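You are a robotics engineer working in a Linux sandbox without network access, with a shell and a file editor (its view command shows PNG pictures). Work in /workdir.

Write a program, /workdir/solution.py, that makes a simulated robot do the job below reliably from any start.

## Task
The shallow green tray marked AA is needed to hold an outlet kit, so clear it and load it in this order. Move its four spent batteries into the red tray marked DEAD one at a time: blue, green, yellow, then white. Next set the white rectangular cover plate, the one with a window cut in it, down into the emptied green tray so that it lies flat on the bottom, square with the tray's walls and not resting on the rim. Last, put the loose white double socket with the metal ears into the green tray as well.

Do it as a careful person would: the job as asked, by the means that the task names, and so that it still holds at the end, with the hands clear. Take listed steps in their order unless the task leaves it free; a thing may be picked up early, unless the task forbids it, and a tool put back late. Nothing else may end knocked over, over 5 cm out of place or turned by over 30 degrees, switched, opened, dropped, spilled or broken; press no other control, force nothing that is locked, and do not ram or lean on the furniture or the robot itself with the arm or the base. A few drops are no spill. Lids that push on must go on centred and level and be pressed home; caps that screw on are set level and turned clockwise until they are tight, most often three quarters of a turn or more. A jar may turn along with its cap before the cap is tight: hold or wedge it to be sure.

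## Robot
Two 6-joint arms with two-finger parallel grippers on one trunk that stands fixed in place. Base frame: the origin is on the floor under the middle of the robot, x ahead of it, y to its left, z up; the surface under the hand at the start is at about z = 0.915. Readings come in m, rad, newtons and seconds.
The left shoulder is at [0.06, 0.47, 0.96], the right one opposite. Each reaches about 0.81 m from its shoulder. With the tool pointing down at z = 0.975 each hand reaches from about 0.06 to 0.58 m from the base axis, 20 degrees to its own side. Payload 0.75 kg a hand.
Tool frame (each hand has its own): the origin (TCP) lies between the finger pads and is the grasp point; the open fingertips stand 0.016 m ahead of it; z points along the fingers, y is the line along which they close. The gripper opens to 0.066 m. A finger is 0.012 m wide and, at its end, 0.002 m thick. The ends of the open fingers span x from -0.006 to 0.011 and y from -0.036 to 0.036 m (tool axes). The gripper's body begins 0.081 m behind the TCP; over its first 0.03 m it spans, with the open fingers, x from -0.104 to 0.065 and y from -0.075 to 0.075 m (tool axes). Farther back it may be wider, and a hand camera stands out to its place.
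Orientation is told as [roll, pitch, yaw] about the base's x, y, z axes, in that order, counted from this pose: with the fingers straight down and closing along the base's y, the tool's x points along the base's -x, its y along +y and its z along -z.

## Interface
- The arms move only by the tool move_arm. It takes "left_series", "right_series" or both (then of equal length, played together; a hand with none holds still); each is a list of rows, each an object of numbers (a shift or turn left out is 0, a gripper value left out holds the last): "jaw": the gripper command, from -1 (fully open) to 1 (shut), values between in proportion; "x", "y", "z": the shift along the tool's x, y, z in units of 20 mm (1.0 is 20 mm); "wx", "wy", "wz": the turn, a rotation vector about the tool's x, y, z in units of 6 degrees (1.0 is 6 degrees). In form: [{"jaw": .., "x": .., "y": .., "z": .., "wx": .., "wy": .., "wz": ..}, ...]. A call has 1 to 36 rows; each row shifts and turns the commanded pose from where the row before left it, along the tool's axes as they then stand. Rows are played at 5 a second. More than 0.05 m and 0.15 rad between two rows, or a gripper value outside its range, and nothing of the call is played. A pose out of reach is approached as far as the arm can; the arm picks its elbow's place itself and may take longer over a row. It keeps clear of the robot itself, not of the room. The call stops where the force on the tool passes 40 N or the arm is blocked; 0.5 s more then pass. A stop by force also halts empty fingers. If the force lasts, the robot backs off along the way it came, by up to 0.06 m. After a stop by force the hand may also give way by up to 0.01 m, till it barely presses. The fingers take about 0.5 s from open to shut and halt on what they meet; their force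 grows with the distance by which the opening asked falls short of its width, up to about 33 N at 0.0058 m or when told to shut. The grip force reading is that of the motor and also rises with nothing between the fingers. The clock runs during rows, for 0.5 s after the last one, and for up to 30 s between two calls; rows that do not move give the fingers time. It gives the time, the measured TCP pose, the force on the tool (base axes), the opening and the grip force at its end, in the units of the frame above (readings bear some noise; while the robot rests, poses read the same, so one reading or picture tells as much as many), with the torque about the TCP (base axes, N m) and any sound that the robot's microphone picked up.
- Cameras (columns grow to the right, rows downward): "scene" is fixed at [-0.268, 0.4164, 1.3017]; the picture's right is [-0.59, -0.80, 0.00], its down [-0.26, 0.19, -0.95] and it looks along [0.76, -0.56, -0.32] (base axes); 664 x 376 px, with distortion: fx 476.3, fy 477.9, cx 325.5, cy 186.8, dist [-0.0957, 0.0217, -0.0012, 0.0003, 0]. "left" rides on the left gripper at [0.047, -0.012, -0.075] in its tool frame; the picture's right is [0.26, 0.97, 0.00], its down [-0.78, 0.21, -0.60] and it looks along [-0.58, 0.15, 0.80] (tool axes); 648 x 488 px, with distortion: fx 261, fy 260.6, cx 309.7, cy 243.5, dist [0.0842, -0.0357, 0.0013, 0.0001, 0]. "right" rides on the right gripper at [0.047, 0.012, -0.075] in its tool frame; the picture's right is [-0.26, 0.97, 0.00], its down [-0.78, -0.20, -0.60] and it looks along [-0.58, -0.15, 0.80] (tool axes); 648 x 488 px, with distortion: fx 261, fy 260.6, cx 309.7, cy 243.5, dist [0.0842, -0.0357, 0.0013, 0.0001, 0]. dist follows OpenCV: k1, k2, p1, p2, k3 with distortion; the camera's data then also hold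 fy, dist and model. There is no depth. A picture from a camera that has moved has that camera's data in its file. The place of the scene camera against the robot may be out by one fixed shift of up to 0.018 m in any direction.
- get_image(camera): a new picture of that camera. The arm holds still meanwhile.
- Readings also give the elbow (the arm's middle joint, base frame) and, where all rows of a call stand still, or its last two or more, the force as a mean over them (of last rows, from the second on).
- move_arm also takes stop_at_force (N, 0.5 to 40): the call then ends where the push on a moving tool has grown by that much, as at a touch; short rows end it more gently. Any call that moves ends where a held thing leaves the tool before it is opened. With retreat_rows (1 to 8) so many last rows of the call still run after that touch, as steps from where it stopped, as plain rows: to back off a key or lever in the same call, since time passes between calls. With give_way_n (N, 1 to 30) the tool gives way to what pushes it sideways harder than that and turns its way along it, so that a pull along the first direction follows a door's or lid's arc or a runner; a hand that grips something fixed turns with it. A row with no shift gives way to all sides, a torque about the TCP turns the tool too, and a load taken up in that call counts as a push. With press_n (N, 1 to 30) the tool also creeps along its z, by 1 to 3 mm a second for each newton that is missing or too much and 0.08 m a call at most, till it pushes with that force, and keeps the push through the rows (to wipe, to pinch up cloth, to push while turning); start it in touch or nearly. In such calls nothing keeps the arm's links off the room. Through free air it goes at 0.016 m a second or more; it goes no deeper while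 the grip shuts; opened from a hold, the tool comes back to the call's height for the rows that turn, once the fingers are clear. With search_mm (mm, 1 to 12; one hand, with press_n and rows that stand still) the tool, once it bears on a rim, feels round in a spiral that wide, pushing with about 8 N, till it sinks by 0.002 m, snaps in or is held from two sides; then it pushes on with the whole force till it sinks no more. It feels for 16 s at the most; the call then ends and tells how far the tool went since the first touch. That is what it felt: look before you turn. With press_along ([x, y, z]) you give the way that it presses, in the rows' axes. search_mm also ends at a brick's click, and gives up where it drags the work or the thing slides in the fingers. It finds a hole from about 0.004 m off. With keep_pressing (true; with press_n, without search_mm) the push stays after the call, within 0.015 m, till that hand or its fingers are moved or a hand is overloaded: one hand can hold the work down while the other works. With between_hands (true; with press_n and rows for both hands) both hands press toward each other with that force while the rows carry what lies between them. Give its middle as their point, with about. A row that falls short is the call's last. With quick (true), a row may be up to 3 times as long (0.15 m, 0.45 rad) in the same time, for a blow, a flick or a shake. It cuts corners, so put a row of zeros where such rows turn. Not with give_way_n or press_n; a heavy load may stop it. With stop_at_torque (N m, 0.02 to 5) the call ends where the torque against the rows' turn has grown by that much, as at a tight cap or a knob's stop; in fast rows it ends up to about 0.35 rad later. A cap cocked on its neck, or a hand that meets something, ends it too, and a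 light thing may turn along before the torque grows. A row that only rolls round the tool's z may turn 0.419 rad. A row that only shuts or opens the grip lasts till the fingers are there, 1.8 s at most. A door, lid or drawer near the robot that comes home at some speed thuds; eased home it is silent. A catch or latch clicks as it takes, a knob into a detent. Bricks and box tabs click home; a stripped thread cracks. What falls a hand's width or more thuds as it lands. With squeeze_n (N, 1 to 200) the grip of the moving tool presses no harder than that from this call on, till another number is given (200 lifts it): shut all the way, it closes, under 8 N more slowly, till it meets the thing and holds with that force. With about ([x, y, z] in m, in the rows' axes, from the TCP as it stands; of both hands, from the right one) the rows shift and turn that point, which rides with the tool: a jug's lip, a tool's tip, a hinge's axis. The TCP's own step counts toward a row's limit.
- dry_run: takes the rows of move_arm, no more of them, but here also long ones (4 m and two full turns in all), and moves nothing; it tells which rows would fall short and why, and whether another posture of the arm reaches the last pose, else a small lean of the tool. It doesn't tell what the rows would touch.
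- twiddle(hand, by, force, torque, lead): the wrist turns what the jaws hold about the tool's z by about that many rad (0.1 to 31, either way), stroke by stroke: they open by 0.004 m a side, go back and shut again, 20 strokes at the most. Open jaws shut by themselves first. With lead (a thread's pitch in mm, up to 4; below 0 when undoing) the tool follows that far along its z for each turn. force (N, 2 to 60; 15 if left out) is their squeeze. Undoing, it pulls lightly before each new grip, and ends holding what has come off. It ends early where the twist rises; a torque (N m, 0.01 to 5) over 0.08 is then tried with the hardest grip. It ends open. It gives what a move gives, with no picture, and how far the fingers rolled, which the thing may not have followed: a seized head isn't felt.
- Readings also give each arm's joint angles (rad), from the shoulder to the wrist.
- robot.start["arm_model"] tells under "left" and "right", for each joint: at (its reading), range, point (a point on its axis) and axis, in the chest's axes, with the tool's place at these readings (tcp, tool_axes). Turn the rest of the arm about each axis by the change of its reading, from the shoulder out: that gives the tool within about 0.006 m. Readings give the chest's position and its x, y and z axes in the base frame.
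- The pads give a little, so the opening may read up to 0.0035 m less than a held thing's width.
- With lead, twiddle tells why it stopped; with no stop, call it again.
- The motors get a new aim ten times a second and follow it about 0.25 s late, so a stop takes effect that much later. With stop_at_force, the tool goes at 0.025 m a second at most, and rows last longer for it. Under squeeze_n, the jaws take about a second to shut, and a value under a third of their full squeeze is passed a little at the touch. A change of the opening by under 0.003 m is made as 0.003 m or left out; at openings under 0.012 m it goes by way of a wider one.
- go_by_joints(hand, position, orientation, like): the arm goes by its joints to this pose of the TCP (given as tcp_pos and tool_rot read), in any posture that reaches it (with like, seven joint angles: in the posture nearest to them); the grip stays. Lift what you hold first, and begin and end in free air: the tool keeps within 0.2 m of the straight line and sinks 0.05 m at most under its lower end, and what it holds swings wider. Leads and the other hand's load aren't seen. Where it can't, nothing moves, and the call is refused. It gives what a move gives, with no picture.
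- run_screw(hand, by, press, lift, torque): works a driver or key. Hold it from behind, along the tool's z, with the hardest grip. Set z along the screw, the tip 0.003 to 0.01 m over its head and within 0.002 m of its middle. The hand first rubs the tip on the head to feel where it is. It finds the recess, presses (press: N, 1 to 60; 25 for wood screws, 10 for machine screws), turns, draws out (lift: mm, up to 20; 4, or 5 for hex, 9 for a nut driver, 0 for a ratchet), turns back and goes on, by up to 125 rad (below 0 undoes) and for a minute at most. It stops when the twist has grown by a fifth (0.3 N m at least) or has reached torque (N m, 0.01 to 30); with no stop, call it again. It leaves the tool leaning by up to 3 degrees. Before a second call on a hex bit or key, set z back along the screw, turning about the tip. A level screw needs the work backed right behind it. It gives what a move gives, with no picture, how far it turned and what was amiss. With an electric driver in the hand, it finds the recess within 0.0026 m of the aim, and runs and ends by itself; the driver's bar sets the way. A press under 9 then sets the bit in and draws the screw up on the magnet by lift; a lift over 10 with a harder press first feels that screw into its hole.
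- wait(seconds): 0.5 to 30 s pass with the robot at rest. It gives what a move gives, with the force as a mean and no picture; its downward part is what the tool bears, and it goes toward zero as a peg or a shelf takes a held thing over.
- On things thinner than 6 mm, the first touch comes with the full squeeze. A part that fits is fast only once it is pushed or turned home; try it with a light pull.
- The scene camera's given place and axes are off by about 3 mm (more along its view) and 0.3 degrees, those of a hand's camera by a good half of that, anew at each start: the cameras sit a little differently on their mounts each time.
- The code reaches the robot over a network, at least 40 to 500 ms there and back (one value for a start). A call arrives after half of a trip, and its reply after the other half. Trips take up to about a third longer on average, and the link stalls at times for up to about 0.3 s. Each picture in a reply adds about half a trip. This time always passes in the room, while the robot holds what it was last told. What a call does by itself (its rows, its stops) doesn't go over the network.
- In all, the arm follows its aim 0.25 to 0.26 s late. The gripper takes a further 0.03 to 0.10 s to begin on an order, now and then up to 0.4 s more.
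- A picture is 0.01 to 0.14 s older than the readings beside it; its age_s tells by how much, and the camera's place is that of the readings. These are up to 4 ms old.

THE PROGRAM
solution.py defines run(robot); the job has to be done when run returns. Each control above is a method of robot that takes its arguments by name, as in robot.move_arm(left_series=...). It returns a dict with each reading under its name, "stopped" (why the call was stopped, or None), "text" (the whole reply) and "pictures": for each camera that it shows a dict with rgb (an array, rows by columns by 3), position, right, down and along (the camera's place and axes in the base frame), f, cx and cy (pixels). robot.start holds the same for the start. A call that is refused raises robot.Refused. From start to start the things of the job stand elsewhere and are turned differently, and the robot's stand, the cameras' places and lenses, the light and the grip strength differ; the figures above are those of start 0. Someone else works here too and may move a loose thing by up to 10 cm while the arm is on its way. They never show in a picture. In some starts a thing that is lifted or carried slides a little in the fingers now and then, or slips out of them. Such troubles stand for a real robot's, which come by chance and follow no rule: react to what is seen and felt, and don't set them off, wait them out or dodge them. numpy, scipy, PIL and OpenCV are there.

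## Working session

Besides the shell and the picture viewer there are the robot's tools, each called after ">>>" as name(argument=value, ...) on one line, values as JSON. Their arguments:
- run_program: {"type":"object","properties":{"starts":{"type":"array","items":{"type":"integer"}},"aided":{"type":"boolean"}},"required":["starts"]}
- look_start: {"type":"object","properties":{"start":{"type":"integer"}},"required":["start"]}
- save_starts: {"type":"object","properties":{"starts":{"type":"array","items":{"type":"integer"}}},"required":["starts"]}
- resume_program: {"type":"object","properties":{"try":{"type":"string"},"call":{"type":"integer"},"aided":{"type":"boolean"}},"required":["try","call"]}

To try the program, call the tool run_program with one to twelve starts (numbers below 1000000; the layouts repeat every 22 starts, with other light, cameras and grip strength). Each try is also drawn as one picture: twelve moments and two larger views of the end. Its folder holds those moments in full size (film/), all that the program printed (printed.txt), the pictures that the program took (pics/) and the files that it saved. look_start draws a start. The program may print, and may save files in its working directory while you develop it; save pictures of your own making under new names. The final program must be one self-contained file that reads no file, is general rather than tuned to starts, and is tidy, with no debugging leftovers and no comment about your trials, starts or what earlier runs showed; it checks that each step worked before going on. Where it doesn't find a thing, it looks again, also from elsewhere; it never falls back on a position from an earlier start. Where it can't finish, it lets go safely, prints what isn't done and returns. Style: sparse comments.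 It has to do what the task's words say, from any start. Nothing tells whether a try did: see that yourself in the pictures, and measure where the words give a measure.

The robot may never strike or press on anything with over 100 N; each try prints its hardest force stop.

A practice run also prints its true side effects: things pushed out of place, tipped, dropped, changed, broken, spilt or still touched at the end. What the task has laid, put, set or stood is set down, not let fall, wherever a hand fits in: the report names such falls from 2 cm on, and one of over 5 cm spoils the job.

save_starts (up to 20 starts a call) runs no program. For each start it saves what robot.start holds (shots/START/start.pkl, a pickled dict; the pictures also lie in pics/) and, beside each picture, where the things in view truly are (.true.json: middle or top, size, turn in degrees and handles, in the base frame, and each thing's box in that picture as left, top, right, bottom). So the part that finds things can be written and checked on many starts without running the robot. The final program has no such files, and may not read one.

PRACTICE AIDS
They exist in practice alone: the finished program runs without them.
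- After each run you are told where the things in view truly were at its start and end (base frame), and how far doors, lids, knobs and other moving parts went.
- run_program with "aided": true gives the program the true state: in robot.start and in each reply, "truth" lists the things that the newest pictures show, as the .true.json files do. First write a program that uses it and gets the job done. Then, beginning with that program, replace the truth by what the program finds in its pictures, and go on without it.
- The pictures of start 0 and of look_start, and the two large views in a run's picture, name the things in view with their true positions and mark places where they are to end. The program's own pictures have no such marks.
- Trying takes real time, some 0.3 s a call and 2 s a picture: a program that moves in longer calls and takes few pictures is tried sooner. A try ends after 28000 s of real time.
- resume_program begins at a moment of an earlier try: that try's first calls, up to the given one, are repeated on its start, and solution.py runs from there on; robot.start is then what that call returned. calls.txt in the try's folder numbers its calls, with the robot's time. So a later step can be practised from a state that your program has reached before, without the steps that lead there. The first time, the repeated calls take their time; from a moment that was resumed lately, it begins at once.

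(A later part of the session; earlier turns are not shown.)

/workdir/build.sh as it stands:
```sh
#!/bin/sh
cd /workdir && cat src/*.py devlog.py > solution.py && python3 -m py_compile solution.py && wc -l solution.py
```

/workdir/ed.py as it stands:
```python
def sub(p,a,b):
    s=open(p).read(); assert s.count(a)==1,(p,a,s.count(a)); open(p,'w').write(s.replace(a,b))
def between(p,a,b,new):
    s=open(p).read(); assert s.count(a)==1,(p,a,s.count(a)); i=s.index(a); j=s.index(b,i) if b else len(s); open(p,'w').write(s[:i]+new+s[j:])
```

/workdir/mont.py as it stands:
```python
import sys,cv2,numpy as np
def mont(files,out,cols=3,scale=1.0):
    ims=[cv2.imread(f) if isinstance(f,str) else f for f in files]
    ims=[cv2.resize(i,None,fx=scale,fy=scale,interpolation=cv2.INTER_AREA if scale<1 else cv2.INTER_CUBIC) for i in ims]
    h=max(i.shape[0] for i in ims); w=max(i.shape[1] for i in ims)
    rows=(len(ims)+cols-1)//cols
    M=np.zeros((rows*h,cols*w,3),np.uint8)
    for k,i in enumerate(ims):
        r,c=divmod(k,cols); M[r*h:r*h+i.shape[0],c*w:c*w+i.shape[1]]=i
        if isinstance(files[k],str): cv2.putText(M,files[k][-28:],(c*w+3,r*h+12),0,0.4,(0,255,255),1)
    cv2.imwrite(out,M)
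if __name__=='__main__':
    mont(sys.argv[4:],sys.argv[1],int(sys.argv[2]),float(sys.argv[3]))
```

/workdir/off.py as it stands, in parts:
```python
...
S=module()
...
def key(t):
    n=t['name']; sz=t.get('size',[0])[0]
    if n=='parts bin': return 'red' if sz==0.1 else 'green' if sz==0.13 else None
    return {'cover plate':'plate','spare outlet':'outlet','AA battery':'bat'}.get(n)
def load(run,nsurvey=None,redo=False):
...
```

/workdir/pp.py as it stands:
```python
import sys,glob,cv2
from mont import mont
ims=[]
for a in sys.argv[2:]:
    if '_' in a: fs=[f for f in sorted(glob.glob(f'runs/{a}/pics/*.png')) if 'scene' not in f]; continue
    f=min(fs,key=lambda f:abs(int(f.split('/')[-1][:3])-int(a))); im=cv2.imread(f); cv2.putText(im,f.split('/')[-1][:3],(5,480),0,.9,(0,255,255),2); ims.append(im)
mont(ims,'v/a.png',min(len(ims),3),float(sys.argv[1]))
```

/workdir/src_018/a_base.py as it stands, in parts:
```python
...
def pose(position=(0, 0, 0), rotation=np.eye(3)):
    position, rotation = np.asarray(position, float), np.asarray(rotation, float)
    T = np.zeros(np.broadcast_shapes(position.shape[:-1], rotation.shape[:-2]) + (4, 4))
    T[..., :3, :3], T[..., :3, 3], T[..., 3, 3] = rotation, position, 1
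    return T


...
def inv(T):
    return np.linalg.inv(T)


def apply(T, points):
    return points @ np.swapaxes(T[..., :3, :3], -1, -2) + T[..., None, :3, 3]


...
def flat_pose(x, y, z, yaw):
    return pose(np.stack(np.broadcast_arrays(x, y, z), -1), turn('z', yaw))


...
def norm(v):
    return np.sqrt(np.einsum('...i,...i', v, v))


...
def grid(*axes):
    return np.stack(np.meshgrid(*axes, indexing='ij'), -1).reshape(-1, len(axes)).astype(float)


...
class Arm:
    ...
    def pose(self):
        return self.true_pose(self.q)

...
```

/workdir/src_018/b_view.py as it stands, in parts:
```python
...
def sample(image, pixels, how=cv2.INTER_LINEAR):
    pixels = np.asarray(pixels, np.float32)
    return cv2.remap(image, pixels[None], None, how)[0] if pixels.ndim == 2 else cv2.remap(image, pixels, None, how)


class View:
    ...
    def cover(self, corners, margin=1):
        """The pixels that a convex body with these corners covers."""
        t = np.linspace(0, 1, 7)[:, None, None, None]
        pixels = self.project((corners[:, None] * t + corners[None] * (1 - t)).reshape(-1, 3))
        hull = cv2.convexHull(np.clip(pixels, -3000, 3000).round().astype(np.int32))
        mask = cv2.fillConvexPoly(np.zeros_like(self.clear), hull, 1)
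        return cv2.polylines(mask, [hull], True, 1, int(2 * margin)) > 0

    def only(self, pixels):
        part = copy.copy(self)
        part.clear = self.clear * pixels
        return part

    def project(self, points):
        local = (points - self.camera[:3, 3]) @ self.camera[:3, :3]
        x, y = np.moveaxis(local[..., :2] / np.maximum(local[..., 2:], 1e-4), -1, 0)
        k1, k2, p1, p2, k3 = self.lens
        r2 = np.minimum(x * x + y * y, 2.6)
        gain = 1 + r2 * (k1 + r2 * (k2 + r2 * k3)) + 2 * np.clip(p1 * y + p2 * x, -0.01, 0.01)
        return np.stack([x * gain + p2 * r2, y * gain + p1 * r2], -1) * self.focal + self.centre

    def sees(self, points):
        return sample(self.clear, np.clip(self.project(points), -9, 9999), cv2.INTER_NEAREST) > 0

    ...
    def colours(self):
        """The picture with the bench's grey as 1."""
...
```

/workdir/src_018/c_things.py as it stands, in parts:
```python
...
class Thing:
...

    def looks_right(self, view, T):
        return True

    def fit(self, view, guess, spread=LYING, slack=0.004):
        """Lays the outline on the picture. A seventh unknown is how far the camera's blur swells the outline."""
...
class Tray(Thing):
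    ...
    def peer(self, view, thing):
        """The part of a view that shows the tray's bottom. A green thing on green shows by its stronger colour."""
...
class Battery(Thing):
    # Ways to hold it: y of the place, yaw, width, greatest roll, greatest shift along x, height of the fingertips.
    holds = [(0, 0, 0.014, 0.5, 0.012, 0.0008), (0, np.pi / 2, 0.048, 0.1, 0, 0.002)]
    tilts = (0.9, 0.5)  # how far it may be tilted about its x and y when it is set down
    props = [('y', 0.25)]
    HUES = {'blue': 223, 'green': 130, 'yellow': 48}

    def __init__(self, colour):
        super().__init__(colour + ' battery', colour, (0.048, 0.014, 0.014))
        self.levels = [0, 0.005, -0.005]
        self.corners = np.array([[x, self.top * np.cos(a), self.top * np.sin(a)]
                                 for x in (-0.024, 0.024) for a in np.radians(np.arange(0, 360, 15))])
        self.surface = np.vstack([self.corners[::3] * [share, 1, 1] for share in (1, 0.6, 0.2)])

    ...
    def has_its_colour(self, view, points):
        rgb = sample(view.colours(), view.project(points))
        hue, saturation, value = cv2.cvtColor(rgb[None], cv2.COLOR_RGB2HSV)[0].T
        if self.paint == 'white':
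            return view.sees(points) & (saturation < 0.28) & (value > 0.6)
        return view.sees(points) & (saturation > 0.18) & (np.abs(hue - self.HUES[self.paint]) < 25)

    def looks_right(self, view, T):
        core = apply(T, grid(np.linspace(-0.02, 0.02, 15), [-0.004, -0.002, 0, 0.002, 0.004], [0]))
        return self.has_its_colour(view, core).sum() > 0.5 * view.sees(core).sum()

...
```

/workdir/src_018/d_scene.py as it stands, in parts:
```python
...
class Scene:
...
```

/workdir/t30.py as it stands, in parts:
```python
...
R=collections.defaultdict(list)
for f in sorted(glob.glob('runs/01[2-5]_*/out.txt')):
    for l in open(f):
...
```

View /workdir/v/a.png

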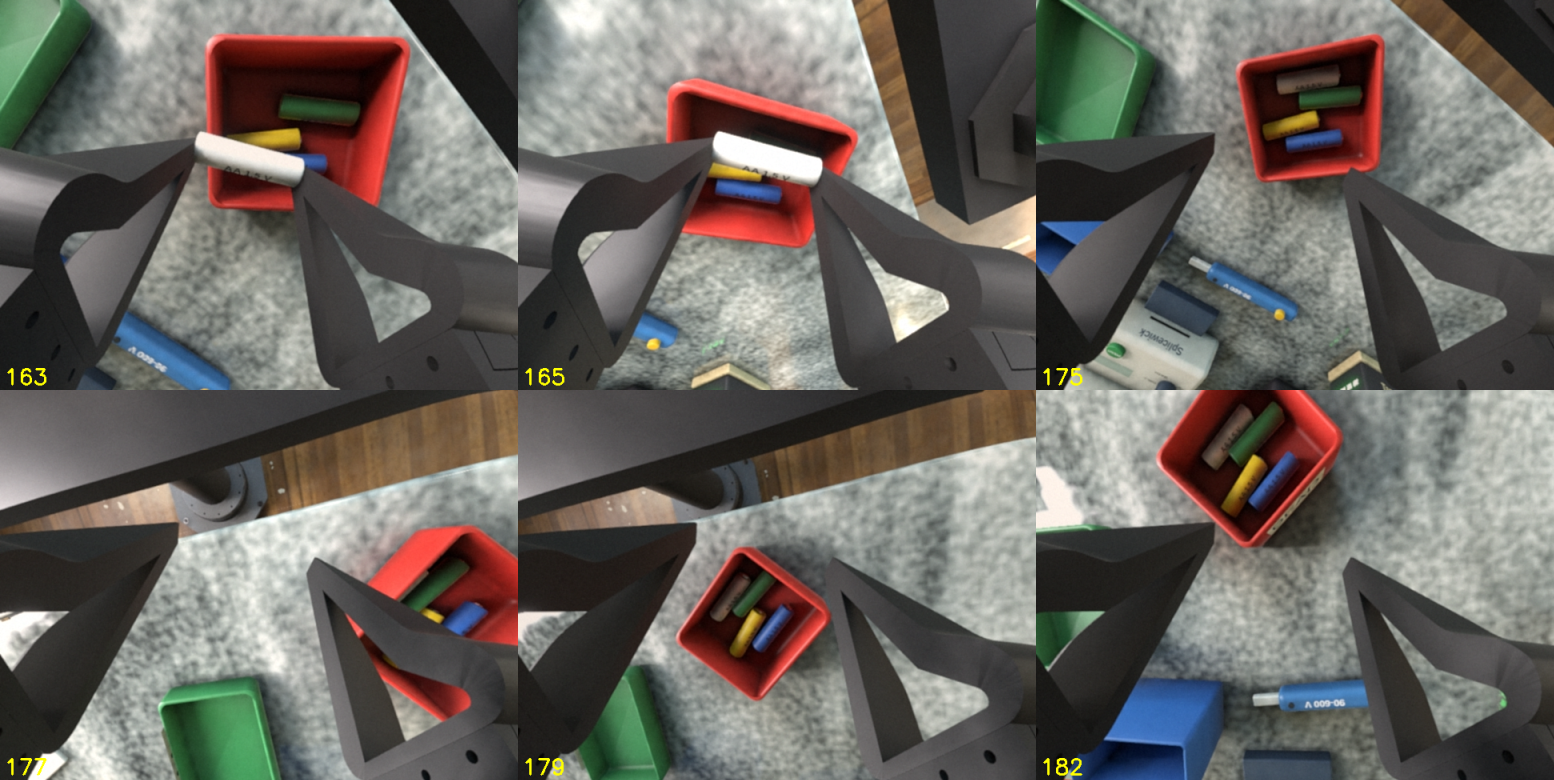

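```bash
cd /workdir && python3 - <<'E'
import cv2,numpy as np
np.set_printoptions(precision=2,suppress=True)
im=cv2.imread('runs/018_start116/pics/175_left.png')[...,::-1].astype(np.float32)
grey=np.median(im[150:350,480:620].reshape(-1,3),0); print(grey)
for n,(x,y) in dict(white=(1305,76),white2=(1290,80),white3=(1325,72),green=(1330,96),yellow=(1290,122),blue=(1315,136),floor=(1280,103),floor2=(1340,120),wall=(1310,58),wall2=(1365,120),wall3=(1310,163),rim=(1310,47),gtray=(1060,90),gwall=(1125,100)).items():
    x=int((x-1036)/.8); y=int(y/.8); c=im[y-1:y+2,x-1:x+2].mean((0,1)); print(n,c,cv2.cvtColor((c/grey)[None,None],cv2.COLOR_RGB2HSV)[0,0], np.log((c/grey).min()+.3))
E
cat > t31.py <<'E'
"""colour statistics inside the trays: white battery (by truth) against the empty tray"""
from off import *
np.set_printoptions(precision=2,suppress=True,linewidth=200)
out={}
for d in sorted(glob.glob('runs/01[2-5]_*')):
    run=d[5:]; arms,views,log=load(run); sc=S.Scene(); W=[];E=[]
    for v in views[16:]:
        L={key(t):t for t in v.truth if 'centre' in t}
        if 'red' not in L: continue
        T=S.flat_pose(*L['red']['centre'],np.radians(L['red']['yaw']))
        if S.norm((v.camera-T)[:3,3])>.25 or v.width<.06: continue
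        s=sc.red.fit(v,T)
        if s.seen<.8 or s.fit<.7: continue
        D=s.pose@S.inv(T); sc.red.pose=s.pose
        B=[D@S.flat_pose(*t['centre'],np.radians(t['yaw'])) for t in v.truth if key(t)=='bat' and S.norm(np.subtract(t['centre'],L['red']['centre']))<.05]
        def hsv(p): return cv2.cvtColor(S.sample(v.colours(),v.project(p))[None],cv2.COLOR_RGB2HSV)[0]
        b=sc.batteries[3]; part=sc.red.peer(v,b); rest=v
        for P in B:
            core=S.apply(P,S.grid(np.linspace(-0.02,0.02,15),[-0.004,-0.002,0,0.002,0.004],[0])); ok=part.sees(core)
            rest=rest.only(~v.cover(S.apply(P,b.corners),4))
            if ok.mean()>.6: W.append(np.r_[v.call,np.median(hsv(core)[ok],0)])
        p=S.apply(s.pose,S.grid(*[np.arange(-a/2,a/2,.002) for a in sc.red.inside],[sc.red.top-.01])); E.append((v.call,len(B),hsv(p)[rest.sees(p)]))
    out[run]=W,E
pickle.dump(out,open('v/hsv.pkl','wb'))
E
export OMP_NUM_THREADS=1; time python3 t31.py | tr '\n' ' ' | cut -c1-300
```

```text
[137. 143. 137.]
white [57.33 46.22 39.67] [15.68  0.31  0.42] -0.5284165
white2 [73.67 61.44 54.  ] [14.85  0.27  0.54] -0.36505195
white3 [47.78 34.67 31.44] [6.49 0.34 0.35] -0.63578147
green [45.11 80.33 47.22] [123.98   0.41   0.56] -0.46318185
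yellow [179.11 148.67  50.33] [42.91  0.72  1.31] -0.4043708
blue [ 51.56  81.67 145.11] [222.89   0.64   1.06] -0.391092
floor [45.44 13.    9.  ] [5.69 0.8  0.33] -1.0059599
floor2 [102.56  25.44  22.89] [1.12 0.78 0.75] -0.7612715
wall [93.56 23.67 17.22] [4.28 0.82 0.68] -0.8539977
wall2 [132.89  28.22  22.56] [2.44 0.83 0.97] -0.7664943
wall3 [98.11 27.33 24.33] [1.51 0.75 0.72] -0.73894906
rim [175.78 115.44 109.89] [0.65 0.37 1.28] 0.09722537
gtray [31.78 72.22 40.89] [134.61   0.54   0.51] -0.63119715
gwall [ 89.33 150.44 101.89] [133.75   0.38   1.05] -0.049118657
cal 0.24359625319145248 cal 0.17223962741033616 cal 0.1947009992792968 cal 0.1956493469060736 cal 0.3008272605481259 cal 0.22805670768698008 cal 0.17141171475781028 cal 0.22632739618338898 cal 0.2705809116757166 cal 0.24826618883862753 cal 0.21075044028099005 cal 0.19984658241064338 cal 0.2354815694
real	2m56.106s
user	2m51.210s
sys	0m5.434s
```

```bash
cd /workdir && cat > t32.py <<'E'
import pickle,numpy as np
np.set_printoptions(precision=2,suppress=True,linewidth=200)
out=pickle.load(open('v/hsv.pkl','rb'))
W=np.vstack([w for w,e in out.values() if len(w)]); h,s,v=W[:,1:].T
for n,H in dict(blue=223,green=130,yellow=48).items():
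    m=(abs(h-H)<35)&(s>(.45 if n=='yellow' else .25)); print(n,m.sum(),*[np.percentile(x[m],[0,2,50,98,100]) for x in (h,s,v)])
m=(s<.5)&~((h>70)&(h<260)&(s>.25)); print('white',m.sum()); print(np.sort(s[m])[-25:]); print(np.sort(v[m])[:25])
for smax,vmin in ((.28,.6),(.36,.3),(.42,.25),(.5,.2)):
    c=np.array([((x[:,1]<smax)&(x[:,2]>vmin)).sum() for w,e in out.values() for _,_,x in e]); print(smax,vmin,len(c),np.sort(c)[-25:])
E
python3 t32.py
```

```text
blue 162 [222.69 223.87 226.04 231.24 251.5 ] [0.43 0.46 0.55 0.65 0.66] [0.4  0.45 0.77 1.19 1.26]
green 124 [ 95.44  97.94 117.9  130.36 132.7 ] [0.34 0.37 0.4  0.46 0.47] [0.26 0.28 0.5  0.82 0.96]
yellow 92 [32.15 33.27 40.44 43.21 44.28] [0.67 0.72 0.8  0.84 0.85] [0.56 0.71 1.14 1.64 1.68]
white 53
[0.14 0.14 0.15 0.15 0.15 0.15 0.15 0.15 0.16 0.16 0.16 0.16 0.16 0.16 0.17 0.17 0.18 0.19 0.2  0.2  0.22 0.24 0.25 0.26 0.31]
[0.67 0.79 0.82 0.84 0.87 0.92 0.93 0.93 0.94 0.95 0.97 0.97 0.99 0.99 1.01 1.02 1.03 1.05 1.06 1.08 1.09 1.09 1.09 1.1  1.11]
0.28 0.6 169 [0 0 0 0 0 0 0 0 0 0 0 0 0 0 0 0 0 0 0 0 0 0 0 0 4]
0.36 0.3 169 [0 0 0 0 0 0 0 0 0 0 0 0 0 0 0 0 0 0 0 0 0 0 2 3 5]
0.42 0.25 169 [ 0  0  0  0  0  0  0  0  0  0  0  0  0  1  1  1  1  2  2  3  3  3  5 11 24]
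0.5 0.2 169 [ 6  7  7  7  7  8  8  8  8  8  9  9  9 11 12 12 13 13 15 17 17 19 21 28 42]
```

```bash
cd /workdir && python3 - <<'E'
from ed import *
sub('src/c_things.py',"HUES = {'blue': 223, 'green': 130, 'yellow': 48}","HUES = {'blue': (198, 270), 'green': (80, 160), 'yellow': (23, 70)}")
between('src/c_things.py',"        if self.paint == 'white':\n            return view.sees","\n    def looks_right(self, view, T):\n        core",
"""        if self.paint == 'white':  # in the red tray's shade it looks dim and pink
            return view.sees(points) & (saturation < np.where(np.abs(hue - 180) > 140, 0.45, 0.28)) & (value > 0.22)
        low, high = self.HUES[self.paint]
        return view.sees(points) & (saturation > 0.18) & (low < hue) & (hue < high)
""")
E
./build.sh; ls runs/018_start110/pics | grep png | cut -c1-5 | tr '\n' ' '; echo;  ls runs/018_start112/pics | grep png | cut -c1-5 | tr '\n' ' '
```

```text
1497 solution.py
000_l 000_r 000_s 006_r 008_r 011_r 013_r 016_r 019_r 021_r 024_r 026_l 029_l 031_l 034_l 036_l 039_l 041_l 044_l 047_l 049_l 053_l 066_l 068_l 081_l 083_l 085_l 089_l 101_l 103_l 114_l 116_l 118_l 122_l 133_l 135_l 147_l 149_l 151_l 155_l 170_l 174_l 185_l 187_l 198_l 200_l 202_l 207_r 220_r 224_r 237_l 239_l 242_l 245_l 255_l 258_l 273_l 
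000_l 000_r 000_s 006_l 008_l 011_l 013_l 016_l 019_l 021_l 024_l 026_r 029_r 031_r 034_r 036_r 039_r 041_r 044_r 048_l 051_l 053_l 057_l 067_l 070_l 082_l 084_l 089_l 094_l 103_l 106_l 116_l 118_l 121_l 124_l 135_l 137_l 148_l 150_l 153_l 156_l 167_l 169_l 182_l 184_l 188_r 193_l 205_l 208_l 218_l 220_l 222_l 227_r 238_r 241_r 245_r 250_r 264_l 
```

```bash
cd /workdir && python3 pp.py 0.62 018_start110 151 155 170 174 018_start112 238 241 245 250 264
```

```text
(no output)
```

View /workdir/v/a.png

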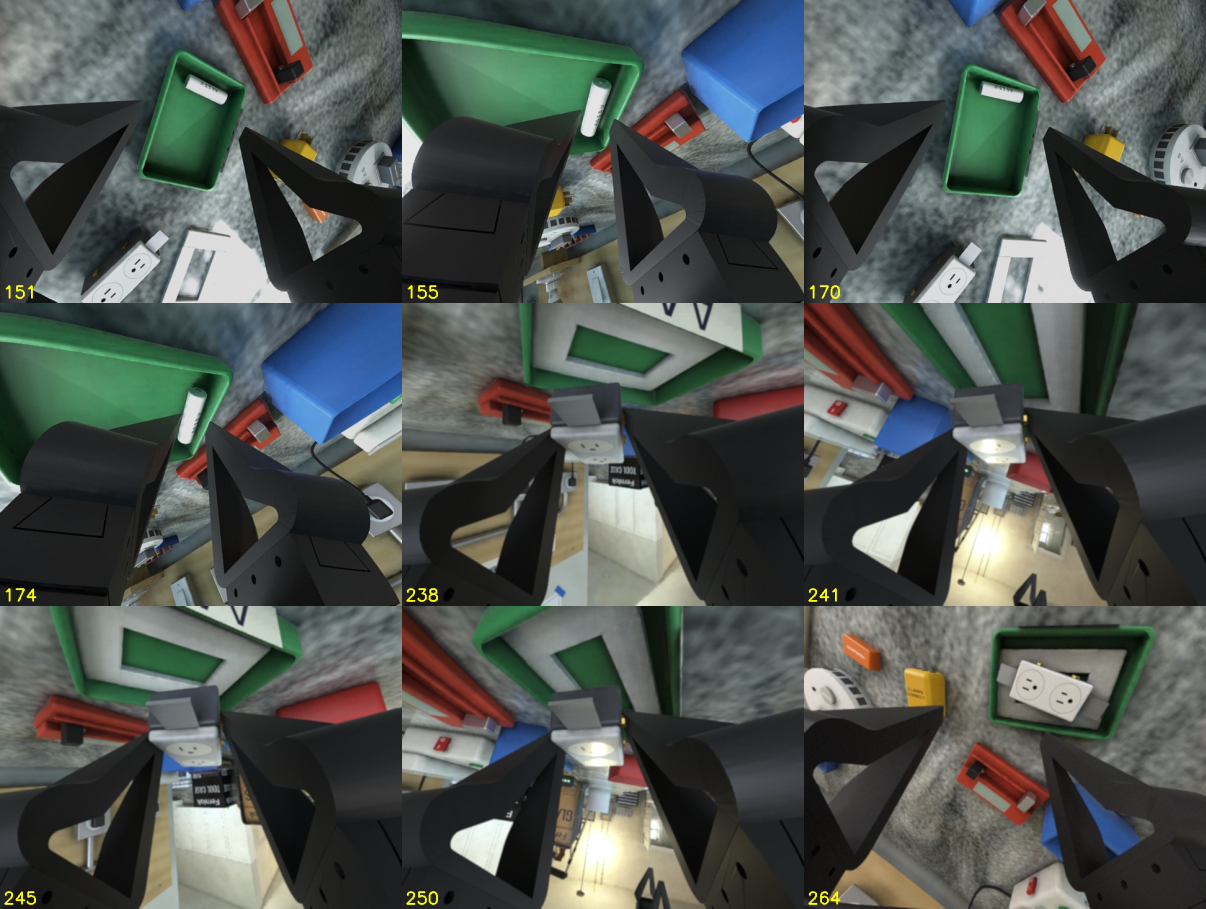

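>>> run_program(starts=[110,112,116,121,122,123,124,125], aided=true)

```text
start 110: the program ran to its end; ended at 417 s after 210 calls; force stops 0; side effects: none; picture: runs/019_start110/film.png
truly, at the start (base frame, m): AA battery middle [0.456, 0.039, 0.926], turned 121.0 degrees; parts bin middle [0.348, 0.23, 0.935], turned 42.0 degrees; AA battery middle [0.48, 0.054, 0.926], turned 121.0 degrees; AA battery middle [0.504, 0.069, 0.926], turned 121.0 degrees; AA battery middle [0.528, 0.083, 0.926], turned 121.0 degrees; cover plate middle [0.374, -0.092, 0.917], turned -62.0 degrees; aa bin top [0.49, 0.061, 0.919], turned 31.0 degrees; spare outlet middle [0.338, -0.001, 0.928], turned -92.0 degrees; parts bin middle [0.49, 0.061, 0.926], turned 31.0 degrees; outlet tester middle [0.581, -0.067, 0.933], turned -70.0 degrees; nine volt battery middle [0.58, -0.19, 0.923], turned -90.0 degrees; wiring box middle [0.59, 0.2, 0.95], turned -5.0 degrees; battery tester slider middle [0.62, 0.038, 0.942], slid to -0.0 (shut 0.0, open 0.024); battery tester middle [0.63, 0.08, 0.93], turned -90.0 degrees
truly, at the end (base frame, m): AA battery middle [0.366, 0.257, 0.926], turned 138.0 degrees; parts bin middle [0.35, 0.231, 0.935], turned 42.0 degrees; AA battery middle [0.329, 0.218, 0.926], turned 128.0 degrees; AA battery middle [0.354, 0.219, 0.926], turned 136.0 degrees; AA battery middle [0.364, 0.236, 0.926], turned 137.0 degrees; cover plate middle [0.493, 0.06, 0.921], turned -58.0 degrees; aa bin top [0.49, 0.061, 0.919], turned 31.0 degrees; spare outlet middle [0.49, 0.061, 0.937], turned -71.0 degrees; parts bin middle [0.49, 0.061, 0.926], turned 31.0 degrees; voltage pen middle [0.576, 0.357, 0.925], turned -86.0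 degrees; splicing stand middle [0.61, -0.34, 0.932], turned -10.0 degrees; battery pack middle [0.61, 0.6, 0.941], turned -90.0 degrees; warm white light bulb middle [0.657, -0.486, 0.942], turned -90.0 degrees; wiring box middle [0.59, 0.2, 0.95], turned -5.0 degrees; parts bin middle [0.66, -0.52, 0.93], turned -90.0 degrees; nine volt battery middle [0.58, -0.19, 0.923], turned -90.0 degrees
truly, parts that move: battery tester slider slides from 0 (shut) to 24 (open) mm: -0 at the start, -0 to -0 on the way, -0 at the end; smoke alarm test button slides from 0 (shut) to 3 (open) mm: -0 at the start, -0 to -0 on the way, -0 at the end; label printer print key slides from 0 (shut) to 3 (open) mm: -0 at the start, -0 to -0 on the way, -0 at the end; voltage pen power key slides from 0 (shut) to 3 (open) mm: -0 at the start, -0 to -0 on the way, -0 at the end; label printer word dial turns from 0 (shut) to 140 (open) degrees: 0 at the start, 0 to 0 on the way, 0 at the end; label printer switch turns from -7 (shut) to 7 (open) degrees: -7 at the start, -7 to -7 on the way, -7 at the end
All done. [210]
real 813 s, cpu 60 s

start 112: the program ran to its end; ended at 480 s after 228 calls; force stops 0; side effects: none; picture: runs/019_start112/film.png
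truly, at the start (base frame, m): AA battery middle [0.413, 0.146, 0.926], turned 26.0 degrees; parts bin middle [0.4, 0.261, 0.935], turned 173.0 degrees; AA battery middle [0.425, 0.121, 0.926], turned 26.0 degrees; AA battery middle [0.437, 0.095, 0.926], turned 26.0 degrees; AA battery middle [0.449, 0.07, 0.926], turned 26.0 degrees; cover plate middle [0.302, -0.163, 0.917], turned 161.0 degrees; spare outlet middle [0.251, 0.103, 0.928], turned -155.0 degrees; parts bin middle [0.431, 0.11, 0.926], turned -64.0 degrees; wiring box middle [0.54, 0.25, 0.95], turned -5.0 degrees; warm white light bulb middle [0.607, -0.436, 0.942], turned -90.0 degrees; battery tester slider middle [0.57, 0.088, 0.942], slid to -0.0 (shut 0.0, open 0.024); battery tester middle [0.58, 0.13, 0.93], turned -90.0 degrees; daylight bulb middle [0.613, -0.504, 0.942], turned -90.0 degrees; parts bin middle [0.61, -0.47, 0.93], turned -90.0 degrees; outlet tester middle [0.531, -0.017, 0.933], turned -70.0 degrees; splicing stand middle [0.56, -0.29, 0.932], turned -10.0 degrees
truly, at the end (base frame, m): parts bin middle [0.404, 0.263, 0.935], turned 172.0 degrees; cover plate middle [0.435, 0.11, 0.921], turned -154.0 degrees; aa bin top [0.432, 0.11, 0.919], turned -64.0 degrees; spare outlet middle [0.433, 0.111, 0.937], turned -141.0 degrees; parts bin middle [0.432, 0.11, 0.926], turned -64.0 degrees; voltage pen middle [0.526, 0.407, 0.925], turned -86.0 degrees; wiring box middle [0.54, 0.25, 0.95], turned -5.0 degrees; warm white light bulb middle [0.607, -0.436, 0.942], turned -90.0 degrees; splicing stand middle [0.56, -0.29, 0.932], turned -10.0 degrees; parts bin middle [0.61, -0.47, 0.93], turned -90.0 degrees; battery pack middle [0.56, 0.65, 0.941], turned -90.0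 degrees; daylight bulb middle [0.613, -0.504, 0.942], turned -90.0 degrees; label printer word dial middle [0.695, 0.4, 0.975], turned to 0.0 degrees (shut 0.0, open 140.0)
truly, parts that move: battery tester slider slides from 0 (shut) to 24 (open) mm: -0 at the start, -0 to -0 on the way, -0 at the end; label printer print key slides from 0 (shut) to 3 (open) mm: -0 at the start, -0 to -0 on the way, -0 at the end; smoke alarm test button slides from 0 (shut) to 3 (open) mm: -0 at the start, -0 to -0 on the way, -0 at the end; label printer switch turns from -7 (shut) to 7 (open) degrees: -7 at the start, -7 to -7 on the way, -7 at the end; label printer word dial turns from 0 (shut) to 140 (open) degrees: 0 at the start, 0 to 0 on the way, 0 at the end; voltage pen power key slides from 0 (shut) to 3 (open) mm: -0 at the start, -0 to -0 on the way, -0 at the end
All done. [228]
real 901 s, cpu 58 s

start 116: the program ran to its end; ended at 526 s after 248 calls; force stops 0; side effects: none; picture: runs/019_start116/film.png
truly, at the start (base frame, m): AA battery middle [0.43, 0.123, 0.926], turned 90.0 degrees; parts bin middle [0.368, 0.303, 0.935], turned 132.0 degrees; AA battery middle [0.458, 0.123, 0.926], turned 90.0 degrees; AA battery middle [0.486, 0.123, 0.926], turned 90.0 degrees; AA battery middle [0.514, 0.123, 0.926], turned 90.0 degrees; cover plate middle [0.444, -0.119, 0.917], turned 121.0 degrees; aa bin top [0.47, 0.124, 0.919], turned 0.0 degrees; spare outlet middle [0.287, -0.033, 0.928], turned -172.0 degrees; parts bin middle [0.47, 0.124, 0.926], turned 0.0 degrees; wiring box middle [0.59, 0.2, 0.95], turned -5.0 degrees; voltage pen middle [0.576, 0.357, 0.925], turned -86.0 degrees; warm white light bulb middle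 [0.657, -0.486, 0.942], turned -90.0 degrees; voltage pen power key middle [0.572, 0.41, 0.937], slid to -0.0 (shut 0.0, open 0.003); splicing stand middle [0.61, -0.34, 0.932], turned -10.0 degrees; battery tester slider middle [0.62, 0.038, 0.942], slid to -0.0 (shut 0.0, open 0.024); battery tester middle [0.63, 0.08, 0.93], turned -90.0 degrees
truly, at the end (base frame, m): AA battery middle [0.354, 0.219, 0.926], turned 133.0 degrees; parts bin middle [0.375, 0.238, 0.935], turned 133.0 degrees; AA battery middle [0.382, 0.267, 0.926], turned 134.0 degrees; AA battery middle [0.392, 0.235, 0.926], turned 132.0 degrees; AA battery middle [0.371, 0.234, 0.926], turned 132.0 degrees; cover plate middle [0.473, 0.125, 0.921], turned -90.0 degrees; aa bin top [0.471, 0.123, 0.919], turned 0.0 degrees; spare outlet middle [0.472, 0.123, 0.937], turned -102.0 degrees; parts bin middle [0.471, 0.123, 0.926], turned 0.0 degrees; voltage pen middle [0.576, 0.357, 0.925], turned -86.0 degrees; splicing stand middle [0.61, -0.34, 0.932], turned -10.0 degrees; battery pack middle [0.61, 0.6, 0.941], turned -90.0 degrees; warm white light bulb middle [0.657, -0.486, 0.942], turned -90.0 degrees; wiring box middle [0.59, 0.2, 0.95], turned -5.0 degrees
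truly, parts that move: voltage pen power key slides from 0 (shut) to 3 (open) mm: -0 at the start, -0 to -0 on the way, -0 at the end; battery tester slider slides from 0 (shut) to 24 (open) mm: -0 at the start, -0 to -0 on the way, -0 at the end; label printer print key slides from 0 (shut) to 3 (open) mm: -0 at the start, -0 to -0 on the way, -0 at the end; smoke alarm test button slides from 0 (shut) to 3 (open) mm: -0 at the start, -0 to -0 on the way, -0 at the end; label printer switch turns from -7 (shut) to 7 (open) degrees: -7 at the start, -7 to -7 on the way, -7 at the end; label printer word dial turns from 0 (shut) to 140 (open) degrees: 0 at the start, 0 to 0 on the way, 0 at the end
STOPPED stopped in row 7 (right hand): the held thing left the tool; the comma [159]
Trying again: the cover plate is not in the fingers. [159]
All done. [248]
real 982 s, cpu 99 s

start 121: the program ran to its end; ended at 444 s after 222 calls; force stops 0; side effects: none; picture: runs/019_start121/film.png
truly, at the start (base frame, m): AA battery middle [0.415, -0.068, 0.926], turned 60.0 degrees; parts bin middle [0.364, 0.069, 0.935], turned 58.0 degrees; AA battery middle [0.439, -0.082, 0.926], turned 60.0 degrees; AA battery middle [0.463, -0.097, 0.926], turned 60.0 degrees; AA battery middle [0.487, -0.111, 0.926], turned 60.0 degrees; cover plate middle [0.371, -0.275, 0.917], turned 105.0 degrees; aa bin top [0.45, -0.088, 0.919], turned -30.0 degrees; spare outlet middle [0.298, -0.09, 0.928], turned -38.0 degrees; parts bin middle [0.45, -0.088, 0.926], turned -30.0 degrees; battery pack middle [0.56, 0.45, 0.941], turned -90.0 degrees; outlet tester middle [0.531, -0.217, 0.933], turned -70.0 degrees; shade carton middle [0.61, 0.735, 1.065],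 turned -90.0 degrees; plaid scarf middle [0.613, 0.745, 1.094], its own corners [[0.498, 0.877, 0.918], [0.491, 0.612, 0.92], [0.719, 0.607, 0.918], [0.712, 0.84, 0.918]], 31% lying open; voltage pen middle [0.526, 0.207, 0.925], turned -86.0 degrees; nine volt battery middle [0.53, -0.34, 0.923], turned -90.0 degrees; battery tester slider middle [0.57, -0.112, 0.942], slid to -0.0 (shut 0.0, open 0.024)
truly, at the end (base frame, m): AA battery middle [0.386, 0.091, 0.926], turned 139.0 degrees; parts bin middle [0.364, 0.067, 0.935], turned 58.0 degrees; AA battery middle [0.375, 0.041, 0.926], turned 51.0 degrees; AA battery middle [0.34, 0.067, 0.926], turned 63.0 degrees; AA battery middle [0.369, 0.077, 0.933], turned 57.0 degrees; cover plate middle [0.449, -0.089, 0.921], turned 59.0 degrees; aa bin top [0.449, -0.088, 0.919], turned -31.0 degrees; spare outlet middle [0.45, -0.087, 0.937], turned -108.0 degrees; parts bin middle [0.449, -0.088, 0.926], turned -31.0 degrees; battery pack middle [0.56, 0.45, 0.941], turned -90.0 degrees; nine volt battery middle [0.53, -0.34, 0.923], turned -90.0 degrees; splicing stand middle [0.56, -0.49, 0.932], turned -10.0 degrees; voltage pen power key middle [0.522, 0.26, 0.937], slid to -0.0 (shut 0.0, open 0.003); outlet tester middle [0.531, -0.217, 0.933], turned -70.0 degrees; smoke alarm test button middle [0.62, -0.38, 0.945], slid to -0.0 (shut 0.0, open 0.003); voltage pen middle [0.526, 0.207, 0.925], turned -86.0 degrees
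truly, parts that move: battery tester slider slides from 0 (shut) to 24 (open) mm: -0 at the start, -0 to -0 on the way, -0 at the end; label printer print key slides from 0 (shut) to 3 (open) mm: -0 at the start, -0 to -0 on the way, -0 at the end; label printer word dial turns from 0 (shut) to 140 (open) degrees: 0 at the start, 0 to 0 on the way, 0 at the end; label printer switch turns from -7 (shut) to 7 (open) degrees: -7 at the start, -7 to -7 on the way, -7 at the end; voltage pen power key slides from 0 (shut) to 3 (open) mm: -0 at the start, -0 to -0 on the way, -0 at the end; smoke alarm test button slides from 0 (shut) to 3 (open) mm: -0 at the start, -0 to -0 on the way, -0 at the end
All done. [222]
real 871 s, cpu 68 s

start 122: the program ran to its end; ended at 471 s after 220 calls; force stops 0; side effects: none; picture: runs/019_start122/film.png
truly, at the start (base frame, m): AA battery middle [0.344, -0.054, 0.926], turned 119.0 degrees; parts bin middle [0.354, 0.217, 0.935], turned -69.0 degrees; AA battery middle [0.369, -0.041, 0.926], turned 119.0 degrees; AA battery middle [0.393, -0.027, 0.926], turned 119.0 degrees; AA battery middle [0.418, -0.014, 0.926], turned 119.0 degrees; cover plate middle [0.358, -0.207, 0.917], turned -20.0 degrees; aa bin top [0.379, -0.034, 0.919], turned 29.0 degrees; spare outlet middle [0.294, 0.094, 0.928], turned 64.0 degrees; parts bin middle [0.379, -0.034, 0.926], turned 29.0 degrees; wiring box middle [0.54, 0.15, 0.95], turned -5.0 degrees; outlet tester middle [0.531, -0.117, 0.933], turned -70.0 degrees; nine volt battery middle [0.53, -0.24, 0.923], turned -90.0 degrees; battery tester slider middle [0.57, -0.012, 0.942], slid to -0.0 (shut 0.0, open 0.024); battery tester middle [0.58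, 0.03, 0.93], turned -90.0 degrees; voltage pen middle [0.526, 0.307, 0.925], turned -86.0 degrees; smoke alarm test button middle [0.62, -0.28, 0.945], slid to -0.0 (shut 0.0, open 0.003)
truly, at the end (base frame, m): AA battery middle [0.36, 0.188, 0.926], turned -170.0 degrees; parts bin middle [0.357, 0.215, 0.935], turned -69.0 degrees; AA battery middle [0.338, 0.238, 0.926], turned -152.0 degrees; AA battery middle [0.364, 0.224, 0.926], turned -163.0 degrees; AA battery middle [0.367, 0.207, 0.926], turned -166.0 degrees; cover plate middle [0.381, -0.038, 0.921], turned -60.0 degrees; aa bin top [0.381, -0.036, 0.919], turned 29.0 degrees; spare outlet middle [0.382, -0.036, 0.937], turned 103.0 degrees; parts bin middle [0.381, -0.036, 0.926], turned 29.0 degrees; splicing stand middle [0.56, -0.39, 0.932], turned -10.0 degrees; warm white light bulb middle [0.607, -0.536, 0.942], turned -90.0 degrees; nine volt battery middle [0.53, -0.24, 0.923], turned -90.0 degrees; parts bin middle [0.61, -0.57, 0.93], turned -90.0 degrees; smoke alarm test button middle [0.62, -0.28, 0.945], slid to -0.0 (shut 0.0, open 0.003); daylight bulb middle [0.613, -0.604, 0.942], turned -90.0 degrees; wiring box middle [0.54, 0.15, 0.95], turned -5.0 degrees
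truly, parts that move: battery tester slider slides from 0 (shut) to 24 (open) mm: -0 at the start, -0 to -0 on the way, -0 at the end; smoke alarm test button slides from 0 (shut) to 3 (open) mm: -0 at the start, -0 to -0 on the way, -0 at the end; voltage pen power key slides from 0 (shut) to 3 (open) mm: -0 at the start, -0 to -0 on the way, -0 at the end; label printer print key slides from 0 (shut) to 3 (open) mm: -0 at the start, -0 to -0 on the way, -0 at the end; label printer word dial turns from 0 (shut) to 140 (open) degrees: 0 at the start, 0 to 0 on the way, 0 at the end; label printer switch turns from -7 (shut) to 7 (open) degrees: -7 at the start, -7 to -7 on the way, -7 at the end
All done. [220]
real 939 s, cpu 67 s

start 123: the program ran to its end; ended at 506 s after 244 calls; force stops 0; side effects: none; picture: runs/019_start123/film.png
truly, at the start (base frame, m): AA battery middle [0.409, -0.06, 0.926], turned 0.0 degrees; parts bin middle [0.382, 0.128, 0.935], turned 71.0 degrees; AA battery middle [0.409, -0.088, 0.926], turned 0.0 degrees; AA battery middle [0.409, -0.116, 0.926], turned 0.0 degrees; AA battery middle [0.409, -0.144, 0.926], turned 0.0 degrees; cover plate middle [0.265, -0.259, 0.917], turned 171.0 degrees; aa bin top [0.41, -0.1, 0.919], turned -90.0 degrees; spare outlet middle [0.299, -0.086, 0.928], turned -117.0 degrees; parts bin middle [0.41, -0.1, 0.926], turned -90.0 degrees; wiring box middle [0.54, 0.05, 0.95], turned -5.0 degrees; outlet tester middle [0.531, -0.217, 0.933], turned -70.0 degrees; voltage pen middle [0.526, 0.207, 0.925], turned -86.0 degrees; nine volt battery middle [0.53, -0.34, 0.923], turned -90.0 degrees; battery tester slider middle [0.57, -0.112, 0.942], slid to -0.0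 (shut 0.0, open 0.024); battery tester middle [0.58, -0.07, 0.93], turned -90.0 degrees; label printer print key middle [0.67, 0.12, 0.967], slid to -0.0 (shut 0.0, open 0.003)
truly, at the end (base frame, m): AA battery middle [0.355, 0.138, 0.926], turned 68.0 degrees; parts bin middle [0.382, 0.128, 0.935], turned 70.0 degrees; AA battery middle [0.408, 0.136, 0.926], turned -100.0 degrees; AA battery middle [0.381, 0.128, 0.926], turned 67.0 degrees; AA battery middle [0.367, 0.13, 0.926], turned -113.0 degrees; cover plate middle [0.419, -0.1, 0.921], turned 180.0 degrees; aa bin top [0.414, -0.104, 0.919], turned -90.0 degrees; spare outlet middle [0.414, -0.104, 0.937], turned -12.0 degrees; parts bin middle [0.414, -0.104, 0.926], turned -90.0 degrees; nine volt battery middle [0.53, -0.34, 0.923], turned -90.0 degrees; splicing stand middle [0.56, -0.49, 0.932], turned -10.0 degrees; outlet tester middle [0.531, -0.217, 0.933], turned -70.0 degrees; smoke alarm test button middle [0.62, -0.38, 0.945], slid to -0.0 (shut 0.0, open 0.003); voltage pen middle [0.526, 0.207, 0.925], turned -86.0 degrees; warm white light bulb middle [0.607, -0.636, 0.942], turned -90.0 degrees; smoke alarm middle [0.65, -0.38, 0.93], turned -90.0 degrees
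truly, parts that move: battery tester slider slides from 0 (shut) to 24 (open) mm: -0 at the start, -0 to -0 on the way, -0 at the end; label printer print key slides from 0 (shut) to 3 (open) mm: -0 at the start, -0 to -0 on the way, -0 at the end; smoke alarm test button slides from 0 (shut) to 3 (open) mm: -0 at the start, -0 to -0 on the way, -0 at the end; voltage pen power key slides from 0 (shut) to 3 (open) mm: -0 at the start, -0 to -0 on the way, -0 at the end; label printer switch turns from -7 (shut) to 7 (open) degrees: -7 at the start, -7 to -7 on the way, -7 at the end; label printer word dial turns from 0 (shut) to 140 (open) degrees: 0 at the start, 0 to 0 on the way, 0 at the end; label printer lid turns from 0 (shut) to 100 (open) degrees: -0 at the start, -0 to -0 on the way, -0 at the end
Trying again: the cover plate has moved. [184]
All done. [244]
real 1004 s, cpu 95 s

start 124: the program ran to its end; ended at 633 s after 286 calls; force stops 0; side effects: none; picture: runs/019_start124/film.png
truly, at the start (base frame, m): AA battery middle [0.448, -0.079, 0.926], turned 93.0 degrees; parts bin middle [0.369, 0.143, 0.935], turned 104.0 degrees; AA battery middle [0.476, -0.077, 0.926], turned 93.0 degrees; AA battery middle [0.504, -0.076, 0.926], turned 93.0 degrees; AA battery middle [0.532, -0.075, 0.926], turned 93.0 degrees; cover plate middle [0.38, -0.181, 0.917], turned 86.0 degrees; aa bin top [0.488, -0.076, 0.919], turned 3.0 degrees; spare outlet middle [0.358, -0.008, 0.928], turned -26.0 degrees; parts bin middle [0.488, -0.076, 0.926], turned 3.0 degrees; wiring box middle [0.59, 0.1, 0.95], turned -5.0 degrees; outlet tester middle [0.581, -0.167, 0.933], turned -70.0 degrees; battery tester slider middle [0.62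, -0.062, 0.942], slid to -0.0 (shut 0.0, open 0.024); voltage pen middle [0.576, 0.257, 0.925], turned -86.0 degrees; battery tester middle [0.63, -0.02, 0.93], turned -90.0 degrees; nine volt battery middle [0.58, -0.29, 0.923], turned -90.0 degrees; voltage pen power key middle [0.572, 0.31, 0.937], slid to -0.0 (shut 0.0, open 0.003)
truly, at the end (base frame, m): parts bin middle [0.369, 0.143, 0.935], turned 104.0 degrees; cover plate middle [0.49, -0.078, 0.921], turned 93.0 degrees; aa bin top [0.488, -0.076, 0.919], turned 3.0 degrees; parts bin middle [0.488, -0.076, 0.926], turned 3.0 degrees; voltage pen power key middle [0.572, 0.31, 0.937], slid to -0.0 (shut 0.0, open 0.003); splicing stand middle [0.61, -0.44, 0.932], turned -10.0 degrees; nine volt battery middle [0.58, -0.29, 0.923], turned -90.0 degrees; voltage pen middle [0.576, 0.257, 0.925], turned -86.0 degrees; warm white light bulb middle [0.657, -0.586, 0.942], turned -90.0 degrees; smoke alarm test button middle [0.67, -0.33, 0.945], slid to -0.0 (shut 0.0, open 0.003); outlet tester middle [0.581, -0.167, 0.933], turned -70.0 degrees
truly, parts that move: battery tester slider slides from 0 (shut) to 24 (open) mm: -0 at the start, -0 to -0 on the way, -0 at the end; voltage pen power key slides from 0 (shut) to 3 (open) mm: -0 at the start, -0 to -0 on the way, -0 at the end; label printer print key slides from 0 (shut) to 3 (open) mm: -0 at the start, -0 to -0 on the way, -0 at the end; smoke alarm test button slides from 0 (shut) to 3 (open) mm: -0 at the start, -0 to -0 on the way, -0 at the end; label printer word dial turns from 0 (shut) to 140 (open) degrees: 0 at the start, 0 to 0 on the way, 0 at the end; label printer lid turns from 0 (shut) to 100 (open) degrees: -0 at the start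, -0 to -0 on the way, -0 at the end; label printer switch turns from -7 (shut) to 7 (open) degrees: -7 at the start, -7 to -7 on the way, -7 at the end
STOPPED stopped in row 1 (right hand): the held thing left the tool; the comma [146]
Trying again: the fingers missed the white battery. [150]
Trying again: the cover plate has moved. [223]
All done. [286]
real 1212 s, cpu 121 s

start 125: the program ran to its end; ended at 672 s after 270 calls; force stops 0; side effects: none; picture: runs/019_start125/film.png
truly, at the start (base frame, m): AA battery middle [0.468, -0.047, 0.926], turned -12.0 degrees; parts bin middle [0.355, 0.155, 0.935], turned 106.0 degrees; AA battery middle [0.462, -0.074, 0.926], turned -12.0 degrees; AA battery middle [0.456, -0.101, 0.926], turned -12.0 degrees; AA battery middle [0.45, -0.129, 0.926], turned -12.0 degrees; cover plate middle [0.372, -0.29, 0.917], turned 54.0 degrees; aa bin top [0.46, -0.086, 0.919], turned -102.0 degrees; spare outlet middle [0.34, 0.055, 0.928], turned -97.0 degrees; parts bin middle [0.46, -0.086, 0.926], turned -102.0 degrees; outlet tester middle [0.581, -0.217, 0.933], turned -70.0 degrees; wiring box middle [0.59, 0.05, 0.95], turned -5.0 degrees; voltage pen middle [0.576, 0.207, 0.925], turned -86.0 degrees; nine volt battery middle [0.58, -0.34, 0.923], turned -90.0 degrees; voltage pen power key middle [0.572, 0.26, 0.937], slid to -0.0 (shut 0.0, open 0.003); battery tester slider middle [0.62, -0.112, 0.942], slid to -0.0 (shut 0.0, open 0.024); battery tester middle [0.63, -0.07, 0.93], turned -90.0 degrees
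truly, at the end (base frame, m): AA battery middle [0.373, 0.169, 0.926], turned -69.0 degrees; parts bin middle [0.353, 0.154, 0.935], turned 106.0 degrees; AA battery middle [0.328, 0.161, 0.926], turned -86.0 degrees; AA battery middle [0.36, 0.125, 0.926], turned 10.0 degrees; AA battery middle [0.354, 0.162, 0.926], turned 106.0 degrees; cover plate middle [0.462, -0.087, 0.921], turned 168.0 degrees; aa bin top [0.462, -0.089, 0.919], turned -102.0 degrees; spare outlet middle [0.462, -0.09, 0.937], turned -26.0 degrees; parts bin middle [0.462, -0.089, 0.926], turned -102.0 degrees; nine volt battery middle [0.58, -0.34, 0.923], turned -90.0 degrees; splicing stand middle [0.61, -0.49, 0.932], turned -10.0 degrees; voltage pen power key middle [0.572, 0.26, 0.937], slid to -0.0 (shut 0.0, open 0.003); outlet tester middle [0.581, -0.217, 0.933], turned -70.0 degrees; voltage pen middle [0.576, 0.207, 0.925], turned -86.0 degrees; smoke alarm test button middle [0.67, -0.38, 0.945], slid to -0.0 (shut 0.0, open 0.003)
truly, parts that move: voltage pen power key slides from 0 (shut) to 3 (open) mm: -0 at the start, -0 to -0 on the way, -0 at the end; battery tester slider slides from 0 (shut) to 24 (open) mm: -0 at the start, -0 to -0 on the way, -0 at the end; smoke alarm test button slides from 0 (shut) to 3 (open) mm: -0 at the start, -0 to -0 on the way, -0 at the end; label printer print key slides from 0 (shut) to 3 (open) mm: -0 at the start, -0 to -0 on the way, -0 at the end; label printer word dial turns from 0 (shut) to 140 (open) degrees: 0 at the start, 0 to 0 on the way, 0 at the end; label printer switch turns from -7 (shut) to 7 (open) degrees: -7 at the start, -7 to -7 on the way, -7 at the end
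All done. [270]
real 1234 s, cpu 115 s
```

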